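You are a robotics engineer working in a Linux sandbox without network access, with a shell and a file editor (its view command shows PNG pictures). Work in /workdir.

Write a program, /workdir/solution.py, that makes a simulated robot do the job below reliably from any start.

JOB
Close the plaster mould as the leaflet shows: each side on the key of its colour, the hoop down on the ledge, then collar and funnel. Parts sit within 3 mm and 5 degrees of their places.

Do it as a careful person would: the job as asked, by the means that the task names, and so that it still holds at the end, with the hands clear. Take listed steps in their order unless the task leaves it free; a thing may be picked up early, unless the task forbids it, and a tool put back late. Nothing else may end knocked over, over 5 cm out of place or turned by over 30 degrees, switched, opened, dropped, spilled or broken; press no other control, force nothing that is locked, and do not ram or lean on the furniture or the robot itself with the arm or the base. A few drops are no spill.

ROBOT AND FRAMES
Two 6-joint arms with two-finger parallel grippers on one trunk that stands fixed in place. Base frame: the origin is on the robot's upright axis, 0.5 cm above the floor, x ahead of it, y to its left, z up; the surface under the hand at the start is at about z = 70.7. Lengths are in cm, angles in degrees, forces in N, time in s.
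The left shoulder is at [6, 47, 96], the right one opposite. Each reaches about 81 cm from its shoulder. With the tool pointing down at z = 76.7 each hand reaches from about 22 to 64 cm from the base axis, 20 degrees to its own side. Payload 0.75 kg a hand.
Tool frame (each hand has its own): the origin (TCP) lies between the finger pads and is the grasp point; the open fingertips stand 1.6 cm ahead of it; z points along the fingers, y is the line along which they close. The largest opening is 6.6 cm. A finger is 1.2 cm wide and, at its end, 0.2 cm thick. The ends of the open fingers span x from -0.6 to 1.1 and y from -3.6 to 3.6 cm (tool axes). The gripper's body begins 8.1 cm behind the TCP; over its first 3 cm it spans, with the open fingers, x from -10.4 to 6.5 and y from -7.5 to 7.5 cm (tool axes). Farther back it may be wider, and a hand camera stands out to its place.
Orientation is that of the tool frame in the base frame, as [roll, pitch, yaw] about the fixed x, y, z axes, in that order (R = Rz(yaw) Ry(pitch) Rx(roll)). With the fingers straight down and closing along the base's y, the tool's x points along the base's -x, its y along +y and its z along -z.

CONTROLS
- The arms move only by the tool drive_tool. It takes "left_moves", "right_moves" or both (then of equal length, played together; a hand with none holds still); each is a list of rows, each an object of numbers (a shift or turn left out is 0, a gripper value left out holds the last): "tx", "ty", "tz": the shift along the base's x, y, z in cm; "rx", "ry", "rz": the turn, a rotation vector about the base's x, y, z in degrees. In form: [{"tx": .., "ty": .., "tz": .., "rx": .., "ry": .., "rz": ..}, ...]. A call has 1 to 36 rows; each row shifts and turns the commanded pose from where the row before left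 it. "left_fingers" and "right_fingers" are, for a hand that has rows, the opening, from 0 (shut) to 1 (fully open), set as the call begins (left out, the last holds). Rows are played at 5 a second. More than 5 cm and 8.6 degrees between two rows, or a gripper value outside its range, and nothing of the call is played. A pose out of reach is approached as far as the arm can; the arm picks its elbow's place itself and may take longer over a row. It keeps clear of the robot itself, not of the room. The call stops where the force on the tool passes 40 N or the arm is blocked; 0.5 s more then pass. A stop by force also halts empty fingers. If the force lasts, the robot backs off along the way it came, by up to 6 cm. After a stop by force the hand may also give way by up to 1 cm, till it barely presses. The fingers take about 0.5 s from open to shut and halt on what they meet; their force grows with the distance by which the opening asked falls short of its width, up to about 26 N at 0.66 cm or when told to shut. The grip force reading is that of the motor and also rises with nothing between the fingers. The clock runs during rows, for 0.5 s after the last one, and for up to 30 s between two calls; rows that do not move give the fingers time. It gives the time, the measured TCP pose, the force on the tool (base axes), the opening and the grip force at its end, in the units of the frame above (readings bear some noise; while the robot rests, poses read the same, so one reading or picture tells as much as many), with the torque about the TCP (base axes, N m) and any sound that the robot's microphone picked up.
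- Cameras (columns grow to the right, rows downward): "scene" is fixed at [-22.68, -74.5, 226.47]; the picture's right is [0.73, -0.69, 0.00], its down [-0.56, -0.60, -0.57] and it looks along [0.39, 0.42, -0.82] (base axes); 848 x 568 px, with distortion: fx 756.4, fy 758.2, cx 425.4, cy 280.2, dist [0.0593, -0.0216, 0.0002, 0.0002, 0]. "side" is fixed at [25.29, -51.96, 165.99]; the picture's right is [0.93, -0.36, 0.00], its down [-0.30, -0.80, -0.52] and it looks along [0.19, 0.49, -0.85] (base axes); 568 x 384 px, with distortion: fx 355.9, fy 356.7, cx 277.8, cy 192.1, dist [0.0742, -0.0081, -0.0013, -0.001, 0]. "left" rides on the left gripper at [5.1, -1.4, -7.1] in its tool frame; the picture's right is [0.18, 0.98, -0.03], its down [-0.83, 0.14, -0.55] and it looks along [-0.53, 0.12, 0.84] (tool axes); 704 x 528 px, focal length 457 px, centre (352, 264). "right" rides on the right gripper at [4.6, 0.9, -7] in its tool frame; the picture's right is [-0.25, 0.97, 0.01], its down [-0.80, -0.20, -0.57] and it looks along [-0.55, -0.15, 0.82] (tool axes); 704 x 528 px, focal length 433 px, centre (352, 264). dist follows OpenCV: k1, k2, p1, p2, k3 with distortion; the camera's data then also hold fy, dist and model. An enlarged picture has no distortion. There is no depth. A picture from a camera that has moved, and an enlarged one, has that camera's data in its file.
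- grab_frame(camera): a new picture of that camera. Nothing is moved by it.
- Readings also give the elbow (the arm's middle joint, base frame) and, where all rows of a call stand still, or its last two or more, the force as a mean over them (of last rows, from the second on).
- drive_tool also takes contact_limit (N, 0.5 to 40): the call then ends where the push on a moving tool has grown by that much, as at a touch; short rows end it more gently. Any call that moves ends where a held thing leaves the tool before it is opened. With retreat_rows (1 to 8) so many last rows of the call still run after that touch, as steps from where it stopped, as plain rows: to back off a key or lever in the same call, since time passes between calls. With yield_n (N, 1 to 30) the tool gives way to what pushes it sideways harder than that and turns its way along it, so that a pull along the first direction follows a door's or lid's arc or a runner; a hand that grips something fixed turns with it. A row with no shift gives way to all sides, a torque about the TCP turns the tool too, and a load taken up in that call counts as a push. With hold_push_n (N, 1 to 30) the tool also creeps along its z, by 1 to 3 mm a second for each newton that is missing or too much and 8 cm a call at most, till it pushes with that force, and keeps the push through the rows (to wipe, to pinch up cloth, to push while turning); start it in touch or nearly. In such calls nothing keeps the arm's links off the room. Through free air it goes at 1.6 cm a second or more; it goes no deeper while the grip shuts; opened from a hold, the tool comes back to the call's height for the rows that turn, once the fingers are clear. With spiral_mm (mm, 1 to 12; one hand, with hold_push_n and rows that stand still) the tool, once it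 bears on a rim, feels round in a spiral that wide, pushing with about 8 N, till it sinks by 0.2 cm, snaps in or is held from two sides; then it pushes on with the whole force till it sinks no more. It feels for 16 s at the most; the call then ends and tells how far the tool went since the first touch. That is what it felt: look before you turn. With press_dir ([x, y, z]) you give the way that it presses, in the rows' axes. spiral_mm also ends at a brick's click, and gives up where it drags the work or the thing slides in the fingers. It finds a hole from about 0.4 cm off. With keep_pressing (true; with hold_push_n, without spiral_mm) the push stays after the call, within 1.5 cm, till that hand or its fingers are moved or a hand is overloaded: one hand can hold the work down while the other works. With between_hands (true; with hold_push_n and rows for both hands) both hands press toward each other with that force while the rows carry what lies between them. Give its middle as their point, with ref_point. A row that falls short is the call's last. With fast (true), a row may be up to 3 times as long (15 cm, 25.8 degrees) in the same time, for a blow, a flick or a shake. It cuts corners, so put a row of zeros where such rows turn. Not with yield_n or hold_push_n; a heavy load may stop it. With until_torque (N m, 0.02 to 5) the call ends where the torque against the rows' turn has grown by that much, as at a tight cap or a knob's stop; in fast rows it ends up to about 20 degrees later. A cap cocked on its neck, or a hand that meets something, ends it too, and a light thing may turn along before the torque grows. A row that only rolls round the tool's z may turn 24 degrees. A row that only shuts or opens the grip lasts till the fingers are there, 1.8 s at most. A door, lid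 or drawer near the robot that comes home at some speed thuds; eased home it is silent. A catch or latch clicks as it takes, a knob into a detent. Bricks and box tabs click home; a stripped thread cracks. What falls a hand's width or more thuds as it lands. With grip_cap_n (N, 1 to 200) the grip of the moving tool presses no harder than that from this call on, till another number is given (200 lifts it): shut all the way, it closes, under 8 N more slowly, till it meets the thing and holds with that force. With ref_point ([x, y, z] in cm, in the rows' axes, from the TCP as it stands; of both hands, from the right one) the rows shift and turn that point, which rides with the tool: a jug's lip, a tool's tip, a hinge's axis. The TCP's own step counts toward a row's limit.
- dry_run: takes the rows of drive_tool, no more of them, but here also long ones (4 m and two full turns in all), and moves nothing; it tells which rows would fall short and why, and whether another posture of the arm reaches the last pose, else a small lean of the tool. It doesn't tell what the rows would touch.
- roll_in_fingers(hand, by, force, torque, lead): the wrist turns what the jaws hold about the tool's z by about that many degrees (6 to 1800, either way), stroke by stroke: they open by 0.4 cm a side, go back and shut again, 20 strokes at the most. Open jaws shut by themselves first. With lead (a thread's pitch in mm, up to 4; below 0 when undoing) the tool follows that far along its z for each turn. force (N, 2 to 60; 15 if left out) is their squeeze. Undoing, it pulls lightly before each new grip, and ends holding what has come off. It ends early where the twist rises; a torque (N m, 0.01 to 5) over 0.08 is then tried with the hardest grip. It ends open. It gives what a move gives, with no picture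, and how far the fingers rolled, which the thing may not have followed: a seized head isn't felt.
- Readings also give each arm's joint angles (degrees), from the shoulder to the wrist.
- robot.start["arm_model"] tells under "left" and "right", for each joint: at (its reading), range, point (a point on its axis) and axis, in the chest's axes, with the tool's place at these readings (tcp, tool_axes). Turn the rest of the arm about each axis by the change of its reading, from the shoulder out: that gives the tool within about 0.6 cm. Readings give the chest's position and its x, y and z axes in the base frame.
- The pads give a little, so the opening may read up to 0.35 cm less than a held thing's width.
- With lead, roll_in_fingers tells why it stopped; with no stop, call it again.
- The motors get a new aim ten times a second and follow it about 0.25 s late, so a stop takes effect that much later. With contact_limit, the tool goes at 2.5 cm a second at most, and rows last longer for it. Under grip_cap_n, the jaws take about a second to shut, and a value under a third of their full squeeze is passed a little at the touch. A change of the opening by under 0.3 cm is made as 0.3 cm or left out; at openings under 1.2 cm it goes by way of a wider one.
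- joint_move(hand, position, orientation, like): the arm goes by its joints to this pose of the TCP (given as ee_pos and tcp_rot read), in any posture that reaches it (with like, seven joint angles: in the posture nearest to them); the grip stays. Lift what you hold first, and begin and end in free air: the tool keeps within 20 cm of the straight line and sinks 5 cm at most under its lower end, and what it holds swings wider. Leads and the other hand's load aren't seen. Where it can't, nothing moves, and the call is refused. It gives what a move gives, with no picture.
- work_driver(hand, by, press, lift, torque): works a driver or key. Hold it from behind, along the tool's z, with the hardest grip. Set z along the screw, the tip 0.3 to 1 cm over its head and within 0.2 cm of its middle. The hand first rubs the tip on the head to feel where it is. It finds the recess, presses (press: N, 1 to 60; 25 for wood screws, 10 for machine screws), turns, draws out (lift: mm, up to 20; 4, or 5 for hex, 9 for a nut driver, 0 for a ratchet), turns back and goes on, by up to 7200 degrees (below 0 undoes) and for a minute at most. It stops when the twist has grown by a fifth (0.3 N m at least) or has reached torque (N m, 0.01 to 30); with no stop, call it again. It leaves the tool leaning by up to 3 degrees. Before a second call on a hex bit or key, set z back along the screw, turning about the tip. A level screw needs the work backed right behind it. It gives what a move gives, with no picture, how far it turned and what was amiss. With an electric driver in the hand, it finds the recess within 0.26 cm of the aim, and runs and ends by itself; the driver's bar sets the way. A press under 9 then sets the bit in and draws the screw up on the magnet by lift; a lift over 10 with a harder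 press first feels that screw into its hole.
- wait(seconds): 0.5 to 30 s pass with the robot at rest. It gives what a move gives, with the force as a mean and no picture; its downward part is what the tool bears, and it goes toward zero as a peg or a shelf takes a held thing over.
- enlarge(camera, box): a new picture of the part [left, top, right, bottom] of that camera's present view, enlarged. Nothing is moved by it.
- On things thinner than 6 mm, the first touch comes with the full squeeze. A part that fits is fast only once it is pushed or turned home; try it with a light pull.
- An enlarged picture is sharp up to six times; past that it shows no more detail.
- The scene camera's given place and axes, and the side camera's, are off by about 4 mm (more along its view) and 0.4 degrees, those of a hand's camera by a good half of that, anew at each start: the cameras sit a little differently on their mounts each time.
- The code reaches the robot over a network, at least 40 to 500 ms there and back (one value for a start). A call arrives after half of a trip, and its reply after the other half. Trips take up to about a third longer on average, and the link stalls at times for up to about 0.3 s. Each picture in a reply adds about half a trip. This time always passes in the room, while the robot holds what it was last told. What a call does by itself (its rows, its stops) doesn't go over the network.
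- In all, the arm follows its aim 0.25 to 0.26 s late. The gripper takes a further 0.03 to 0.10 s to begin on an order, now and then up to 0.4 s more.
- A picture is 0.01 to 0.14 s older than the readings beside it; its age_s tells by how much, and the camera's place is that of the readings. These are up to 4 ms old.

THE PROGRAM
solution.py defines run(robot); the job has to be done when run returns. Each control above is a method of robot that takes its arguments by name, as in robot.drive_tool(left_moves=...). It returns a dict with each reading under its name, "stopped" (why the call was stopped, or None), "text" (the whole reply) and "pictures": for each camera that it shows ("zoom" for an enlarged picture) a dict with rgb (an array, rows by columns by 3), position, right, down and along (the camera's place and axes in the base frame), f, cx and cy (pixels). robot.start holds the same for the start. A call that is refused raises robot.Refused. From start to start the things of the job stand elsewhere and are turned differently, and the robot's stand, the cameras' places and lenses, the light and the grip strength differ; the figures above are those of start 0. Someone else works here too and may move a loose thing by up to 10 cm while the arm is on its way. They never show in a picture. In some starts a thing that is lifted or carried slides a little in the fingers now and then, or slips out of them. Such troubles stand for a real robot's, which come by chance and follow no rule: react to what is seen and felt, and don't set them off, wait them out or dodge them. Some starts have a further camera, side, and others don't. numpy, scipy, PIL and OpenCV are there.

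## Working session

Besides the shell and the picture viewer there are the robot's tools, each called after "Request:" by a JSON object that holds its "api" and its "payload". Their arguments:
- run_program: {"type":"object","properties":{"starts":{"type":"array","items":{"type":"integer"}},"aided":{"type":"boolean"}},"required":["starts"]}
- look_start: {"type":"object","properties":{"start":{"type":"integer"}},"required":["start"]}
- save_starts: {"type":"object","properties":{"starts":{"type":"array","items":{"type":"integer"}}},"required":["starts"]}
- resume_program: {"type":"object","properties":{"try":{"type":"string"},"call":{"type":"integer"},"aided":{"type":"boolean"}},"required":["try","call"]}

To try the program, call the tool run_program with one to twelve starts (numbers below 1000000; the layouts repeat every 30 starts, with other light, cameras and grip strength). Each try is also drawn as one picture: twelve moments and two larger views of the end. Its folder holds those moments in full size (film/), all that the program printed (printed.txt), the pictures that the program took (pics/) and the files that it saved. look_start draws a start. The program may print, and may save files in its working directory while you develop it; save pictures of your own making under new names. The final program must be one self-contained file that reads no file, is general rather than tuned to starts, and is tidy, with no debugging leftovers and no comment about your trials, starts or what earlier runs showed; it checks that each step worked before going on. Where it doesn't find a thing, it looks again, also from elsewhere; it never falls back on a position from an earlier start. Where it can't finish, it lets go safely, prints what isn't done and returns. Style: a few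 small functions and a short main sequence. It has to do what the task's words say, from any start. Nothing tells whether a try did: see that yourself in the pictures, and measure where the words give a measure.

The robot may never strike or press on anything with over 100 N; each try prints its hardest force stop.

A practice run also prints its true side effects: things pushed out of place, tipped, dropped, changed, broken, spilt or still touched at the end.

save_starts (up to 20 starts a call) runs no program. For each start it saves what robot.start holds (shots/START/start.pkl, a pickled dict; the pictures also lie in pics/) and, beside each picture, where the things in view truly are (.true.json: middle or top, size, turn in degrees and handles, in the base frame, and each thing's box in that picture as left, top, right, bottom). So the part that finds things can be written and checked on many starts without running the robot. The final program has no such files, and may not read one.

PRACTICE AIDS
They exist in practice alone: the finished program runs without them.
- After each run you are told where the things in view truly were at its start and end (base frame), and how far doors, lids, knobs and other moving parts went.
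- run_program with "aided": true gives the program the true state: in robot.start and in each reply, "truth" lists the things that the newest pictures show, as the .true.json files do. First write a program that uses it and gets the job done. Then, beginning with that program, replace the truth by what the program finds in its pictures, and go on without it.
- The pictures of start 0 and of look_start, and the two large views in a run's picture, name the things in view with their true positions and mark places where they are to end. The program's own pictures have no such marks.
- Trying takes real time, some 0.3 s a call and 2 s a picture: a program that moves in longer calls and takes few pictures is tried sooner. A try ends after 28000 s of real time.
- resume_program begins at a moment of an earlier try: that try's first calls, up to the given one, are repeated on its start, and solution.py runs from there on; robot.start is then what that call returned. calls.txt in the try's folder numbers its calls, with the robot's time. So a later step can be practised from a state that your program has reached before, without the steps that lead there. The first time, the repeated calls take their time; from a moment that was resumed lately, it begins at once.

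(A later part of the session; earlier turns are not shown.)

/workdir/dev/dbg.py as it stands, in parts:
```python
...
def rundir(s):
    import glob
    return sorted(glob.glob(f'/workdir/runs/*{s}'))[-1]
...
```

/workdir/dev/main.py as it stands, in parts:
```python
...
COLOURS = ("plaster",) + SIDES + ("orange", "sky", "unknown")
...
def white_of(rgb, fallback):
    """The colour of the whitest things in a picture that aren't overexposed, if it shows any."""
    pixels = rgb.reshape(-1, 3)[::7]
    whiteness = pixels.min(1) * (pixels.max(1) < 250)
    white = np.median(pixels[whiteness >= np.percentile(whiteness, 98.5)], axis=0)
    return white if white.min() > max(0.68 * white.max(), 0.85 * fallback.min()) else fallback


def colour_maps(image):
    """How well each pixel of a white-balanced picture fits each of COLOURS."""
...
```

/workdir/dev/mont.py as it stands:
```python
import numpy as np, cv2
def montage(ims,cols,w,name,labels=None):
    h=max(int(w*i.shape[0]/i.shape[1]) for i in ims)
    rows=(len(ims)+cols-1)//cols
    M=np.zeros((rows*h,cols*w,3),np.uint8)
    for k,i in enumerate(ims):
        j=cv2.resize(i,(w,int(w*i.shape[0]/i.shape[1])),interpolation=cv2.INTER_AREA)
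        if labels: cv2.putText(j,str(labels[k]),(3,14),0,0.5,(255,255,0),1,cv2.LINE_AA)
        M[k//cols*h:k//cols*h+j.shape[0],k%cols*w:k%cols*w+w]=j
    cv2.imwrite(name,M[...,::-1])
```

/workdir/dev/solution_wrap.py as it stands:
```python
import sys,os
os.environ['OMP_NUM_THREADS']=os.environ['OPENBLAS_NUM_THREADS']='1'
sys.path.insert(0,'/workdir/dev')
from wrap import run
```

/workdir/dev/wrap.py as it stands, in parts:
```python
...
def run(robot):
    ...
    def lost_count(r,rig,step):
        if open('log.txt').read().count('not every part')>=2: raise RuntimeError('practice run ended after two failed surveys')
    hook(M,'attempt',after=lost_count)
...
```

Request:
{"api": "run_program", "payload": {"starts": [337,315,316,317,318,319,320,321]}}

```text
start 337: the program ran to its end; ended at 687 s after 386 calls; force stops 0; side effects: none; picture: runs/029_start337/film.png
truly, at the start (base frame, cm): red-striped mould side middle [48.4, -10.2, 76.5], turned -90.0 degrees; blue-striped mould side middle [64.4, 8.6, 76.5], turned 80.0 degrees; green-striped mould side middle [35.8, 25.8, 73.3], turned -61.0 degrees; black-striped mould side middle [63.4, 37.9, 76.5], turned -122.0 degrees; mould hoop middle [41.1, 37.2, 73.0], turned 123.0 degrees; mould collar middle [62.0, -6.5, 73.7], turned -75.0 degrees; slip funnel middle [58.7, -23.8, 74.2], turned -70.0 degrees; mould foot middle [57.7, 19.0, 74.0], turned -85.0 degrees; grey project board middle [57.7, 19.0, 71.9], turned -85.0 degrees; middle desk unit top drawer middle [52.5, 19.1, 60.4], slid to 0.0 (shut 0.0, open 31.3)
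truly, at the end (base frame, cm): red-striped mould side middle [61.0, 16.2, 79.0], turned -41.0 degrees; blue-striped mould side middle [60.4, 22.1, 79.0], turned 50.0 degrees; green-striped mould side middle [54.6, 21.6, 79.0], turned 139.0 degrees; black-striped mould side middle [55.0, 15.7, 79.0], turned -130.0 degrees; mould hoop middle [57.8, 19.0, 79.2], turned -176.0 degrees; mould collar middle [57.7, 19.0, 83.8], turned -77.0 degrees; slip funnel middle [57.7, 19.0, 86.5], turned -70.0 degrees; mould foot middle [57.7, 19.0, 74.0], turned -85.0 degrees; grey project board middle [57.7, 19.0, 71.9], turned -85.0 degrees
truly, parts that move: middle desk unit top drawer slides from 0 (shut) to 313 (open) mm: 0 at the start, 0 to 0 on the way, 0 at the end; middle desk unit second drawer slides from 0 (shut) to 313 (open) mm: 34.6 at the start, 34.6 to 34.6 on the way, 34.6 at the end; middle desk unit third drawer slides from 0 (shut) to 313 (open) mm: 0 at the start, 0 to 0 on the way, 0 at the end; middle desk unit fourth drawer slides from 0 (shut) to 313 (open) mm: 0 at the start, 0 to 0 on the way, 0 at the end
The mould is closed.

start 315: the program ran to its end; ended at 2476 s after 1160 calls; force stops 0; side effects: none; picture: runs/029_start315/film.png
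truly, at the start (base frame, cm): red-striped mould side middle [50.8, -15.8, 76.1], turned 135.0 degrees; blue-striped mould side middle [66.5, 9.5, 76.1], turned -96.0 degrees; green-striped mould side middle [49.9, 30.3, 76.1], turned -81.0 degrees; black-striped mould side middle [55.4, -40.7, 76.1], turned -79.0 degrees; mould hoop middle [62.0, 31.1, 73.0], turned -6.0 degrees; mould collar middle [68.6, -41.4, 73.2], turned 97.0 degrees; slip funnel middle [54.2, -31.5, 74.9], turned 153.0 degrees; mould foot middle [61.4, -3.3, 73.7], turned -84.0 degrees
truly, at the end (base frame, cm): red-striped mould side middle [64.7, -6.0, 78.6], turned -37.0 degrees; blue-striped mould side middle [63.9, -0.2, 78.6], turned 52.0 degrees; green-striped mould side middle [58.2, -1.0, 78.6], turned 142.0 degrees; black-striped mould side middle [59.0, -6.7, 78.6], turned -126.0 degrees; mould hoop middle [64.7, 15.1, 73.0], turned 97.0 degrees; mould collar middle [68.6, -41.4, 73.2], turned 97.0 degrees; slip funnel middle [54.2, -29.1, 75.5], turned 107.0 degrees; mould foot middle [61.4, -3.4, 73.7], turned -82.0 degrees; grey project board middle [61.4, -3.3, 71.6], turned -84.0 degrees
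truly, parts that move: middle desk unit top drawer slides from 0 (shut) to 313 (open) mm: 0 at the start, 0 to 0 on the way, 0 at the end; middle desk unit second drawer slides from 0 (shut) to 313 (open) mm: 42.5 at the start, 42.5 to 42.5 on the way, 42.5 at the end; middle desk unit third drawer slides from 0 (shut) to 313 (open) mm: 0 at the start, 0 to 0 on the way, 0 at the end; middle desk unit fourth drawer slides from 0 (shut) to 313 (open) mm: 0 at the start, 0 to 0 on the way, 0 at the end; left desk unit top drawer slides from 0 (shut) to 313 (open) mm: 0 at the start, 0 to 0 on the way, 0 at the end; left desk unit second drawer slides from 0 (shut) to 313 (open) mm: 46.1 at the start, 46.1 to 46.1 on the way, 46.1 at the end
Setback: the left arm didn't get there: stopped in row 7 (left hand): the held thing left the tool; the commanded pose is now the measured one
Setback: the right arm didn't get there: stopped in row 9 (right hand): the held thing left the tool; the commanded pose is now the measured one
Setback: the hoop part isn't where it was expected
Setback: not every part was found
Setback: not every part was found
Setback: the hoop part isn't where it was expected
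Setback: the hoop part isn't where it was expected
Setback: not every part was found
Setback: the hoop part isn't where it was expected
Setback: the hoop part isn't where it was expected
Setback: not every part was found
Setback: the hoop part isn't where it was expected
Setback: not every part was found
Setback: not every part was found
Not seen in place: hoop, collar, funnel

start 316: the program ran to its end; ended at 676 s after 429 calls; force stops 0; side effects: none; picture: runs/029_start316/film.png
truly, at the start (base frame, cm): red-striped mould side middle [46.4, -11.9, 73.3], turned 149.0 degrees; blue-striped mould side middle [65.9, 20.3, 76.5], turned 145.0 degrees; green-striped mould side middle [48.4, 15.4, 76.5], turned 167.0 degrees; black-striped mould side middle [67.2, -8.6, 76.5], turned 91.0 degrees; mould hoop middle [59.5, 40.1, 73.4], turned 161.0 degrees; mould collar middle [62.6, -19.2, 73.8], turned 168.0 degrees; slip funnel middle [60.1, -34.6, 74.2], turned -69.0 degrees; mould foot middle [61.5, 6.1, 74.2], turned -83.0 degrees; grey project board middle [61.5, 6.1, 72.1], turned -83.0 degrees
truly, at the end (base frame, cm): red-striped mould side middle [64.7, 3.6, 79.0], turned -37.0 degrees; blue-striped mould side middle [64.1, 9.2, 79.0], turned 52.0 degrees; green-striped mould side middle [58.5, 8.5, 79.0], turned 142.0 degrees; black-striped mould side middle [59.1, 2.9, 79.0], turned -128.0 degrees; mould hoop middle [61.7, 6.1, 79.1], turned 6.0 degrees; mould collar middle [61.6, 6.0, 83.5], turned -120.0 degrees; slip funnel middle [61.6, 6.0, 86.2], turned -86.0 degrees; mould foot middle [61.6, 6.1, 74.2], turned -83.0 degrees; grey project board middle [61.6, 6.1, 72.1], turned -83.0 degrees
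truly, parts that move: middle desk unit top drawer slides from 0 (shut) to 313 (open) mm: 0 at the start, 0 to 0 on the way, 0 at the end; middle desk unit second drawer slides from 0 (shut) to 313 (open) mm: 0 at the start, 0 to 0 on the way, 0 at the end; middle desk unit third drawer slides from 0 (shut) to 313 (open) mm: 0 at the start, 0 to 0 on the way, 0 at the end; middle desk unit fourth drawer slides from 0 (shut) to 313 (open) mm: 0 at the start, 0 to 0 on the way, 0 at the end; left desk unit top drawer slides from 0 (shut) to 313 (open) mm: 0 at the start, 0 to 0 on the way, 0 at the end
The mould is closed.

start 317: the program ran to its end; ended at 613 s after 419 calls; force stops 0; side effects: none; picture: runs/029_start317/film.png
truly, at the start (base frame, cm): red-striped mould side middle [60.0, 22.8, 76.4], turned 100.0 degrees; blue-striped mould side middle [43.4, -11.3, 76.4], turned -30.0 degrees; green-striped mould side middle [58.2, -9.1, 76.4], turned -27.0 degrees; black-striped mould side middle [47.2, 20.7, 76.4], turned -82.0 degrees; mould hoop middle [53.0, 43.7, 73.2], turned 162.0 degrees; mould collar middle [58.4, -22.4, 73.6], turned 174.0 degrees; slip funnel middle [45.7, -37.1, 74.0], turned 117.0 degrees; mould foot middle [55.0, 5.4, 73.9], turned -91.0 degrees; grey project board middle [55.0, 5.4, 71.7], turned -91.0 degrees; middle desk unit top drawer middle [44.9, 6.1, 60.2], slid to 5.02 (shut 0.0, open 31.3)
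truly, at the end (base frame, cm): red-striped mould side middle [58.1, 2.5, 78.9], turned -46.0 degrees; blue-striped mould side middle [58.2, 8.4, 78.9], turned 45.0 degrees; green-striped mould side middle [52.4, 8.4, 78.9], turned 134.0 degrees; black-striped mould side middle [52.3, 2.6, 78.9], turned -135.0 degrees; mould hoop middle [55.2, 5.5, 79.0], turned 179.0 degrees; mould collar middle [55.2, 5.5, 83.6], turned -90.0 degrees; slip funnel middle [55.2, 5.5, 86.4], turned -47.0 degrees; mould foot middle [55.2, 5.5, 73.9], turned -91.0 degrees; grey project board middle [55.0, 5.4, 71.7], turned -91.0 degrees
truly, parts that move: middle desk unit top drawer slides from 0 (shut) to 313 (open) mm: 50.2 at the start, 50.2 to 50.2 on the way, 50.2 at the end; middle desk unit second drawer slides from 0 (shut) to 313 (open) mm: 0 at the start, 0 to 0 on the way, 0 at the end; middle desk unit third drawer slides from 0 (shut) to 313 (open) mm: 0 at the start, 0 to 0 on the way, 0 at the end; middle desk unit fourth drawer slides from 0 (shut) to 313 (open) mm: 0 at the start, 0 to 0 on the way, 0 at the end; left desk unit top drawer slides from 0 (shut) to 313 (open) mm: 26.8 at the start, 26.8 to 26.8 on the way, 26.8 at the end; left desk unit third drawer slides from 0 (shut) to 313 (open) mm: 0 at the start, 0 to 0 on the way, 0 at the end; left desk unit fourth drawer slides from 0 (shut) to 313 (open) mm: 0 at the start, 0 to 0 on the way, 0 at the end
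Setback: the right arm didn't get there: stopped in row 7 (right hand): the held thing left the tool; the commanded pose is now the measured one
Setback: the right arm didn't get there: stopped in row 9 (right hand): the held thing left the tool; the commanded pose is now the measured one
The mould is closed.

start 318: the program ran to its end; ended at 415 s after 315 calls; force stops 0; side effects: none; picture: runs/029_start318/film.png
truly, at the start (base frame, cm): red-striped mould side middle [55.4, -31.1, 76.3], turned 58.0 degrees; blue-striped mould side middle [39.9, 7.0, 76.3], turned 130.0 degrees; green-striped mould side middle [43.7, 21.5, 76.3], turned -5.0 degrees; black-striped mould side middle [56.5, -9.6, 76.3], turned -20.0 degrees; mould hoop middle [45.3, 39.1, 73.1], turned 40.0 degrees; mould collar middle [60.4, -21.9, 73.5], turned 3.0 degrees; slip funnel middle [45.8, -39.0, 73.9], turned -179.0 degrees; mould foot middle [52.6, 4.3, 73.8], turned -88.0 degrees; grey project board middle [52.6, 4.3, 71.7], turned -88.0 degrees; middle desk unit top drawer middle [47.4, 4.7, 60.2], slid to 0.0 (shut 0.0, open 31.3); leaflet middle [75.2, -0.1, 84.4], turned -88.0 degrees; middle desk unit second drawer middle [41.6, 4.5, 53.5], slid to 5.53 (shut 0.0, open 31.3)
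truly, at the end (base frame, cm): red-striped mould side middle [55.7, 1.5, 78.8], turned -44.0 degrees; blue-striped mould side middle [55.3, 7.3, 78.8], turned 46.0 degrees; green-striped mould side middle [49.6, 7.1, 78.8], turned 137.0 degrees; black-striped mould side middle [49.8, 1.2, 78.8], turned -133.0 degrees; mould hoop middle [52.7, 4.3, 78.9], turned 1.0 degrees; mould collar middle [52.6, 4.4, 83.4], turned 54.0 degrees; slip funnel middle [52.6, 4.4, 86.1], turned 129.0 degrees; mould foot middle [52.6, 4.3, 73.8], turned -88.0 degrees; grey project board middle [52.6, 4.3, 71.7], turned -88.0 degrees
truly, parts that move: middle desk unit top drawer slides from 0 (shut) to 313 (open) mm: 0 at the start, 0 to 0 on the way, 0 at the end; middle desk unit second drawer slides from 0 (shut) to 313 (open) mm: 55.3 at the start, 55.3 to 55.3 on the way, 55.3 at the end; left desk unit top drawer slides from 0 (shut) to 313 (open) mm: 28.9 at the start, 28.9 to 28.9 on the way, 28.9 at the end
The mould is closed.

start 319: the program ran to its end; ended at 410 s after 302 calls; force stops 0; side effects: none; picture: runs/029_start319/film.png
truly, at the start (base frame, cm): red-striped mould side middle [50.0, -11.2, 76.4], turned -63.0 degrees; blue-striped mould side middle [40.6, 0.1, 73.3], turned 82.0 degrees; green-striped mould side middle [51.7, -17.7, 76.4], turned 150.0 degrees; black-striped mould side middle [50.2, 18.9, 76.4], turned 94.0 degrees; mould hoop middle [53.8, 37.6, 73.3], turned 128.0 degrees; mould collar middle [63.6, -18.3, 73.7], turned -100.0 degrees; slip funnel middle [53.6, -31.1, 75.2], turned -176.0 degrees; mould foot middle [58.7, 3.7, 74.0], turned -88.0 degrees; grey project board middle [58.7, 3.7,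 71.9], turned -88.0 degrees
truly, at the end (base frame, cm): red-striped mould side middle [61.7, 0.9, 78.9], turned -43.0 degrees; blue-striped mould side middle [61.5, 6.6, 78.9], turned 46.0 degrees; green-striped mould side middle [55.7, 6.5, 78.9], turned 137.0 degrees; black-striped mould side middle [56.0, 0.7, 78.9], turned -133.0 degrees; mould hoop middle [58.7, 3.7, 79.0], turned 2.0 degrees; mould collar middle [58.7, 3.8, 83.5], turned -32.0 degrees; slip funnel middle [58.6, 3.8, 86.2], turned 160.0 degrees; mould foot middle [58.7, 3.7, 74.0], turned -88.0 degrees; grey project board middle [58.7, 3.7, 71.9], turned -88.0 degrees
truly, parts that move: middle desk unit top drawer slides from 0 (shut) to 313 (open) mm: 0 at the start, 0 to 0 on the way, 0 at the end; middle desk unit second drawer slides from 0 (shut) to 313 (open) mm: 45 at the start, 45 to 45 on the way, 45 at the end; middle desk unit third drawer slides from 0 (shut) to 313 (open) mm: 47.9 at the start, 47.9 to 47.9 on the way, 47.9 at the end; left desk unit second drawer slides from 0 (shut) to 313 (open) mm: 61.7 at the start, 61.7 to 61.7 on the way, 61.7 at the end
The mould is closed.

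start 320: the program ran to its end; ended at 475 s after 325 calls; force stops 0; side effects: none; picture: runs/029_start320/film.png
truly, at the start (base frame, cm): red-striped mould side middle [56.5, -16.1, 76.4], turned -131.0 degrees; blue-striped mould side middle [40.1, -11.1, 76.4], turned -9.0 degrees; green-striped mould side middle [73.0, 20.9, 73.1], turned -135.0 degrees; black-striped mould side middle [55.6, 8.6, 76.4], turned 14.0 degrees; mould hoop middle [50.4, 25.6, 73.2], turned 126.0 degrees; mould collar middle [54.6, -25.7, 73.6], turned -34.0 degrees; slip funnel middle [40.1, -41.4, 74.5], turned -53.0 degrees; mould foot middle [50.6, -2.0, 73.9], turned -94.0 degrees; left desk unit top drawer middle [46.2, 66.8, 60.3], slid to 4.18 (shut 0.0, open 31.3); grey project board middle [50.6, -2.0, 71.8], turned -94.0 degrees; leaflet middle [75.8, -13.0, 84.5], turned -95.0 degrees
truly, at the end (base frame, cm): red-striped mould side middle [53.3, -5.0, 78.8], turned -49.0 degrees; blue-striped mould side middle [53.8, 0.8, 78.8], turned 41.0 degrees; green-striped mould side middle [47.9, 1.3, 78.8], turned 131.0 degrees; black-striped mould side middle [47.6, -4.6, 78.8], turned -139.0 degrees; mould hoop middle [50.7, -1.9, 79.0], turned -5.0 degrees; mould collar middle [50.7, -1.9, 83.5], turned -50.0 degrees; slip funnel middle [50.7, -2.0, 86.2], turned 127.0 degrees; mould foot middle [50.6, -1.9, 73.9], turned -94.0 degrees; grey project board middle [50.6, -2.0, 71.8], turned -94.0 degrees
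truly, parts that move: left desk unit top drawer slides from 0 (shut) to 313 (open) mm: 41.8 at the start, 41.8 to 41.8 on the way, 41.8 at the end; middle desk unit top drawer slides from 0 (shut) to 313 (open) mm: 0 at the start, 0 to 0 on the way, 0 at the end; middle desk unit second drawer slides from 0 (shut) to 313 (open) mm: 0 at the start, 0 to 0 on the way, 0 at the end; middle desk unit third drawer slides from 0 (shut) to 313 (open) mm: 0 at the start, 0 to 0 on the way, 0 at the end; middle desk unit fourth drawer slides from 0 (shut) to 313 (open) mm: 0 at the start, 0 to 0 on the way, 0 at the end
The mould is closed.

start 321: the program ran to its end; ended at 413 s after 302 calls; force stops 0; side effects: none; picture: runs/029_start321/film.png
truly, at the start (base frame, cm): red-striped mould side middle [43.5, -18.9, 75.7], turned -120.0 degrees; blue-striped mould side middle [48.8, -12.7, 75.7], turned -89.0 degrees; green-striped mould side middle [62.9, 17.3, 75.7], turned 72.0 degrees; black-striped mould side middle [49.7, 16.6, 75.7], turned -110.0 degrees; mould hoop middle [55.4, 39.7, 72.1], turned 5.0 degrees; mould collar middle [61.7, -24.1, 72.8], turned 141.0 degrees; slip funnel middle [45.0, -39.0, 74.0], turned -109.0 degrees; mould foot middle [58.0, 1.7, 73.1], turned -96.0 degrees; grey project board middle [58.0, 1.7, 70.8], turned -96.0 degrees; middle desk unit top drawer middle [52.9, 2.7, 59.4], slid to 0.0 (shut 0.0, open 31.3)
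truly, at the end (base frame, cm): red-striped mould side middle [60.8, -1.8, 78.4], turned -51.0 degrees; blue-striped mould side middle [61.5, 4.3, 78.4], turned 38.0 degrees; green-striped mould side middle [55.4, 5.1, 78.4], turned 128.0 degrees; black-striped mould side middle [54.7, -1.1, 78.4], turned -142.0 degrees; mould hoop middle [58.1, 1.6, 78.6], turned -7.0 degrees; mould collar middle [58.1, 1.7, 83.4], turned -175.0 degrees; slip funnel middle [58.1, 1.8, 86.4], turned 38.0 degrees; mould foot middle [58.0, 1.7, 73.1], turned -96.0 degrees; grey project board middle [58.0, 1.7, 70.8], turned -96.0 degrees
truly, parts that move: middle desk unit top drawer slides from 0 (shut) to 313 (open) mm: 0 at the start, 0 to 0 on the way, 0 at the end; middle desk unit second drawer slides from 0 (shut) to 313 (open) mm: 0 at the start, 0 to 0 on the way, 0 at the end; middle desk unit third drawer slides from 0 (shut) to 313 (open) mm: 0 at the start, 0 to 0 on the way, 0 at the end; left desk unit second drawer slides from 0 (shut) to 313 (open) mm: 58.5 at the start, 58.5 to 58.5 on the way, 58.5 at the end; left desk unit third drawer slides from 0 (shut) to 313 (open) mm: 0 at the start, 0 to 0 on the way, 0 at the end; left desk unit fourth drawer slides from 0 (shut) to 313 (open) mm: 0 at the start, 0 to 0 on the way, 0 at the end
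The mould is closed.
```

View /workdir/runs/029_start315/film.png

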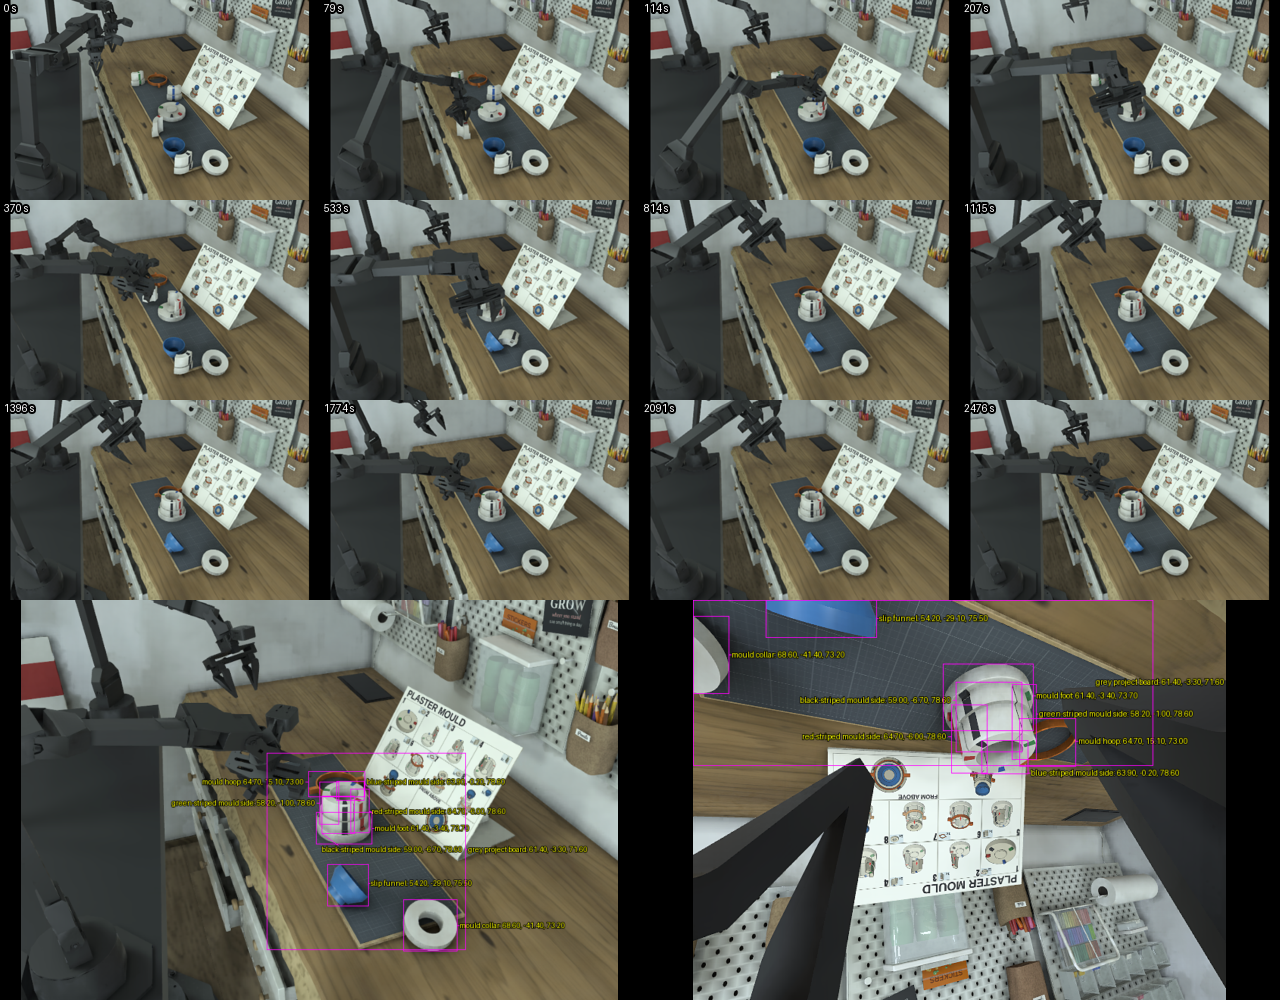

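```bash
cd /workdir; awk '{printf "%s", substr($4,1,1); if (NR%100==0) print " " NR, $2}' runs/029_start315/calls.txt
```

```text
jjeeeejjeeeedddeeedeeeddddeeedeeeddeeeddddeeedeeeddddddeeedeeeddddeeedeeeddeeeddddeeedeeedddeeeddeee 100 177.2
ddddddjddjeeeeddjddjeeeedddeeedeeedddeeedeeeddeeeddddeeedeeedddeeedeeedddddeeedeeedeeedeeeddeeeddedd 200 356.7
edddedeeeddeeeddddddeeedeeedddeeeddeedddeedddeedeedeeddeeddeeedeeedddeeeddeeeddddddjddjeeeeddjddjeee 300 503.6
edddeeeddeeedddddddeeedeeeddeeedeeedddddddedeeeddeeeddddddeeedeeedddddeeedeeeddeeeddddeeedeeedddeeed 400 677.7
eeedddddeeedeeeddeeeddddeeedeeedddeeeddeeedddeeeddddeeeddddddjddjeeeeddjddjeeeeddjddjeeeeddjddjeeeed 500 873.4
djddjeeeeddddjddjeeeeddjddjeeeeddjddjeeeeddjddjeeeeddjddjeeeeddddjddjeeeeddjddjeeeeddjddjeeeeddjddje 600 1122.7
eeedddeeeddddddjddjeeeeddjddjeeeeddjddjeeeeddjddjeeeeddjddjeeeedddeeeddddddjddjeeeeddjddjeeeeddjddje 700 1371.3
eeeddjddjeeeeddjddjeeeeddddjddjeeeeddjddjeeeeddjddjeeeeddjddjeeeeddjddjeeeedddeeeddddddjddjeeeeddjdd 800 1646.2
jeeeeddjddjeeeeddjddjeeeeddjddjeeeedddeeeddeeedddddeeedeeeddeeeddddeeedeeeddddeedeeeddddddeeedeeedde 900 1859.5
eeddeeeddddddjddjeeeeddjddjeeeeddjddjeeeeddjddjeeeeddjddjeeeeddddjddjeeeeddjddjeeeeddjddjeeeeddjddje 1000 2098.9
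eeedddeeedeeeddddeeedeeedddddeeedeeedeeeddeeeddddeeeddddddjddjeeeeddjddjeeeeddjddjeeeeddjddjeeeeddjd 1100 2308.0
djeeeeddddjddjeeeeddjddjeeeeddjddjeeeeddjddjeeeeddjddjeeeedd
```

```bash
cd /workdir && cat > dev/t_pics.py <<'P'
import sys,glob,cv2; sys.path.insert(0,'dev')
from dbg import *
from mont import montage
d=rundir(sys.argv[1]); colour=COLOURS.index(sys.argv[2]); sel=sys.argv[3:]
calls=[l.split()[0] for l in open(d+'/calls.txt') if 'enlarge' in l]
pics=sorted(glob.glob(d+'/pics/*zoom.png'),key=lambda f:int(f.split('/')[-1].split('_')[0]))
m=dict(zip(calls,pics)); ims=[]; lab=[]
for s in sel:
    rgb=cv2.imread(m[s])[...,::-1]; wh=white_of(rgb,np.full(3,190.)); print(s,m[s].split('/')[-1],wh)
    im=cv2.GaussianBlur((rgb/wh).astype(np.float32),(0,0),.8); c=colour_maps(np.minimum(im,np.float32(255/wh.max())))[colour]
    ims+=[cv2.resize(rgb,(360,270)),cv2.resize(np.dstack([(c*255).astype(np.uint8)]*3),(360,270))]; lab+=[s,s]
montage(ims,4,360,'v/a.jpg',lab)
P
sed -n '425,456p' runs/029_start315/calls.txt | awk '{printf "%s:%s ", $1,substr($4,1,1)}'; echo; python dev/t_pics.py 029_start315 orange $(awk '$4=="enlarge" && $1>440 && $1<470 {print $1}' runs/029_start315/calls.txt | tail -10)
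```

```text
425:e 426:e 427:e 428:d 429:e 430:e 431:e 432:d 433:d 434:d 435:e 436:e 437:e 438:d 439:d 440:e 441:e 442:e 443:d 444:d 445:d 446:e 447:e 448:e 449:d 450:d 451:d 452:d 453:e 454:e 455:e 456:d 
446 488_zoom.png [232. 247. 237.]
447 489_zoom.png [236. 247. 236.]
448 490_zoom.png [190. 190. 190.]
453 495_zoom.png [231. 247. 237.]
454 496_zoom.png [235. 248. 237.]
455 497_zoom.png [225. 244. 234.]
466 509_zoom.png [228. 242. 233.]
467 510_zoom.png [231. 241. 232.]
468 511_zoom.png [231. 246. 244.]
469 512_zoom.png [246. 245. 248.]
```

View /workdir/v/a.jpg

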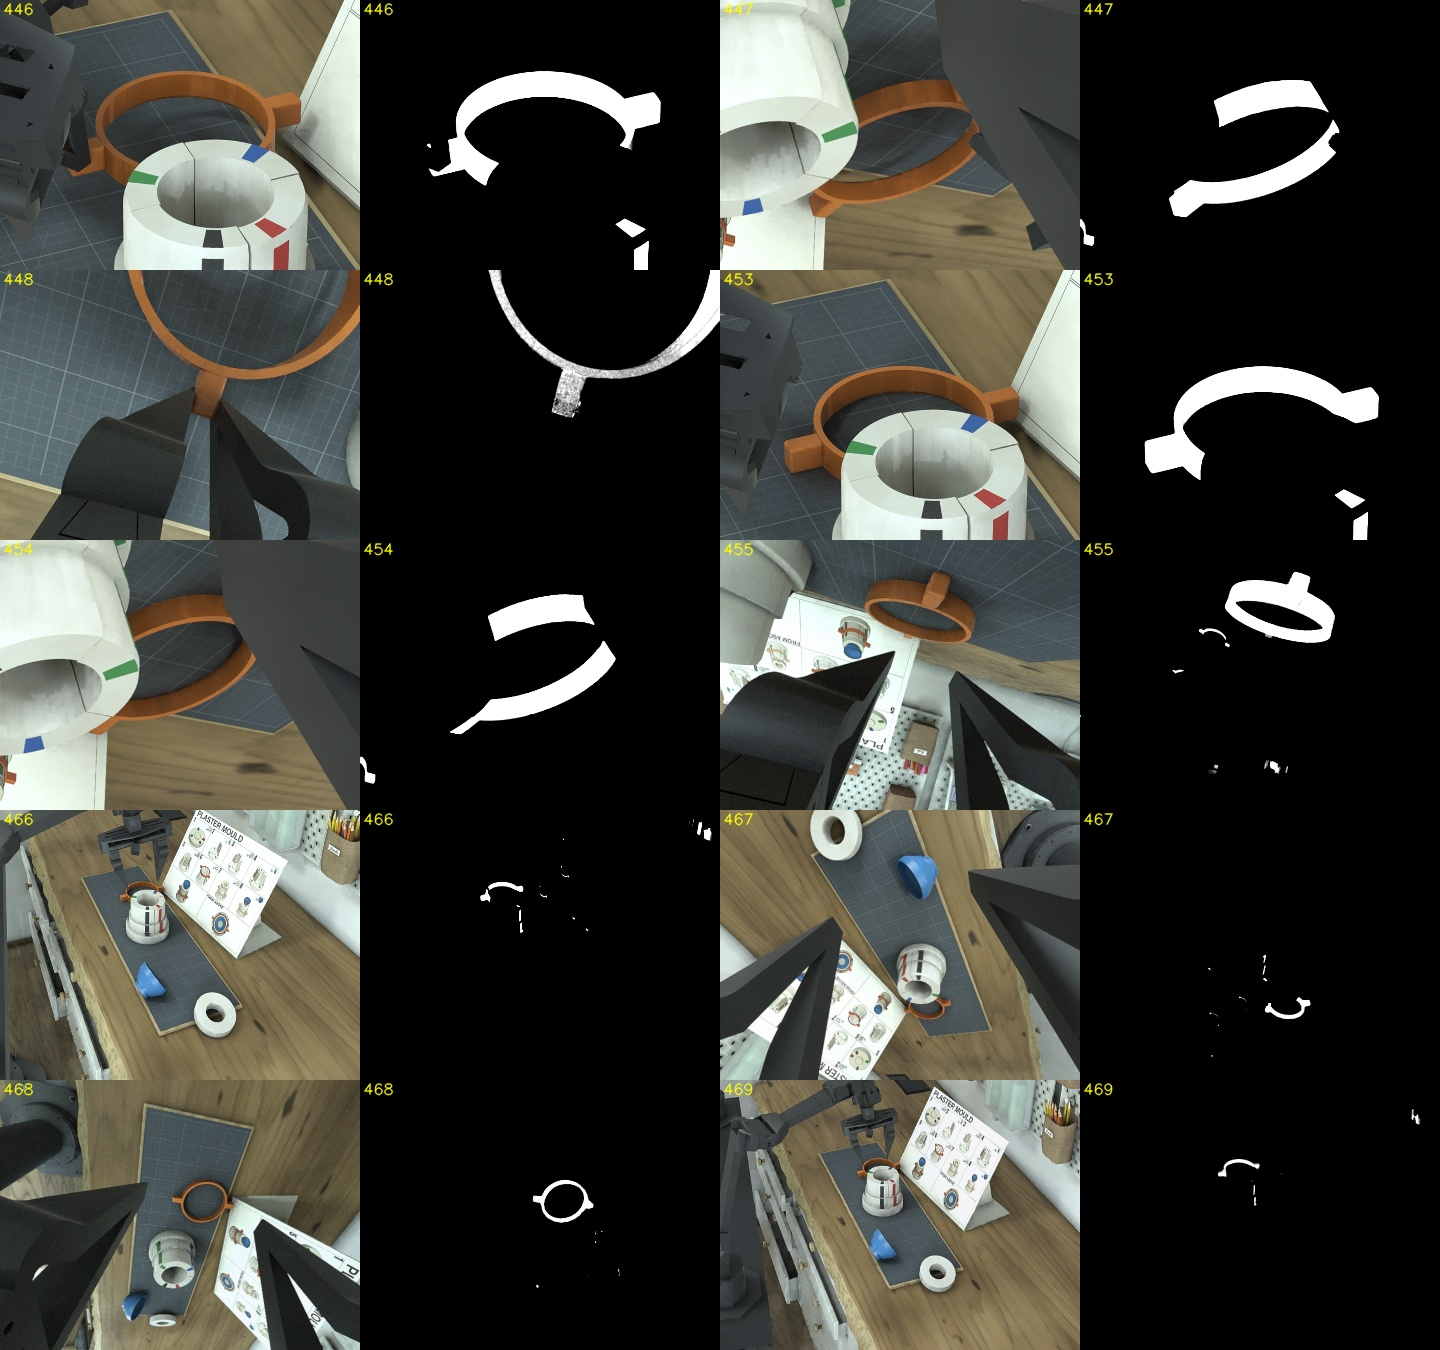

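```bash
cd /workdir && sed -i "s/count('not every part')>=2/count('not every part')>=1/; s/after two failed surveys/after a failed survey/" dev/wrap.py && cp dev/solution_wrap.py solution.py
```

```text
(no output)
```

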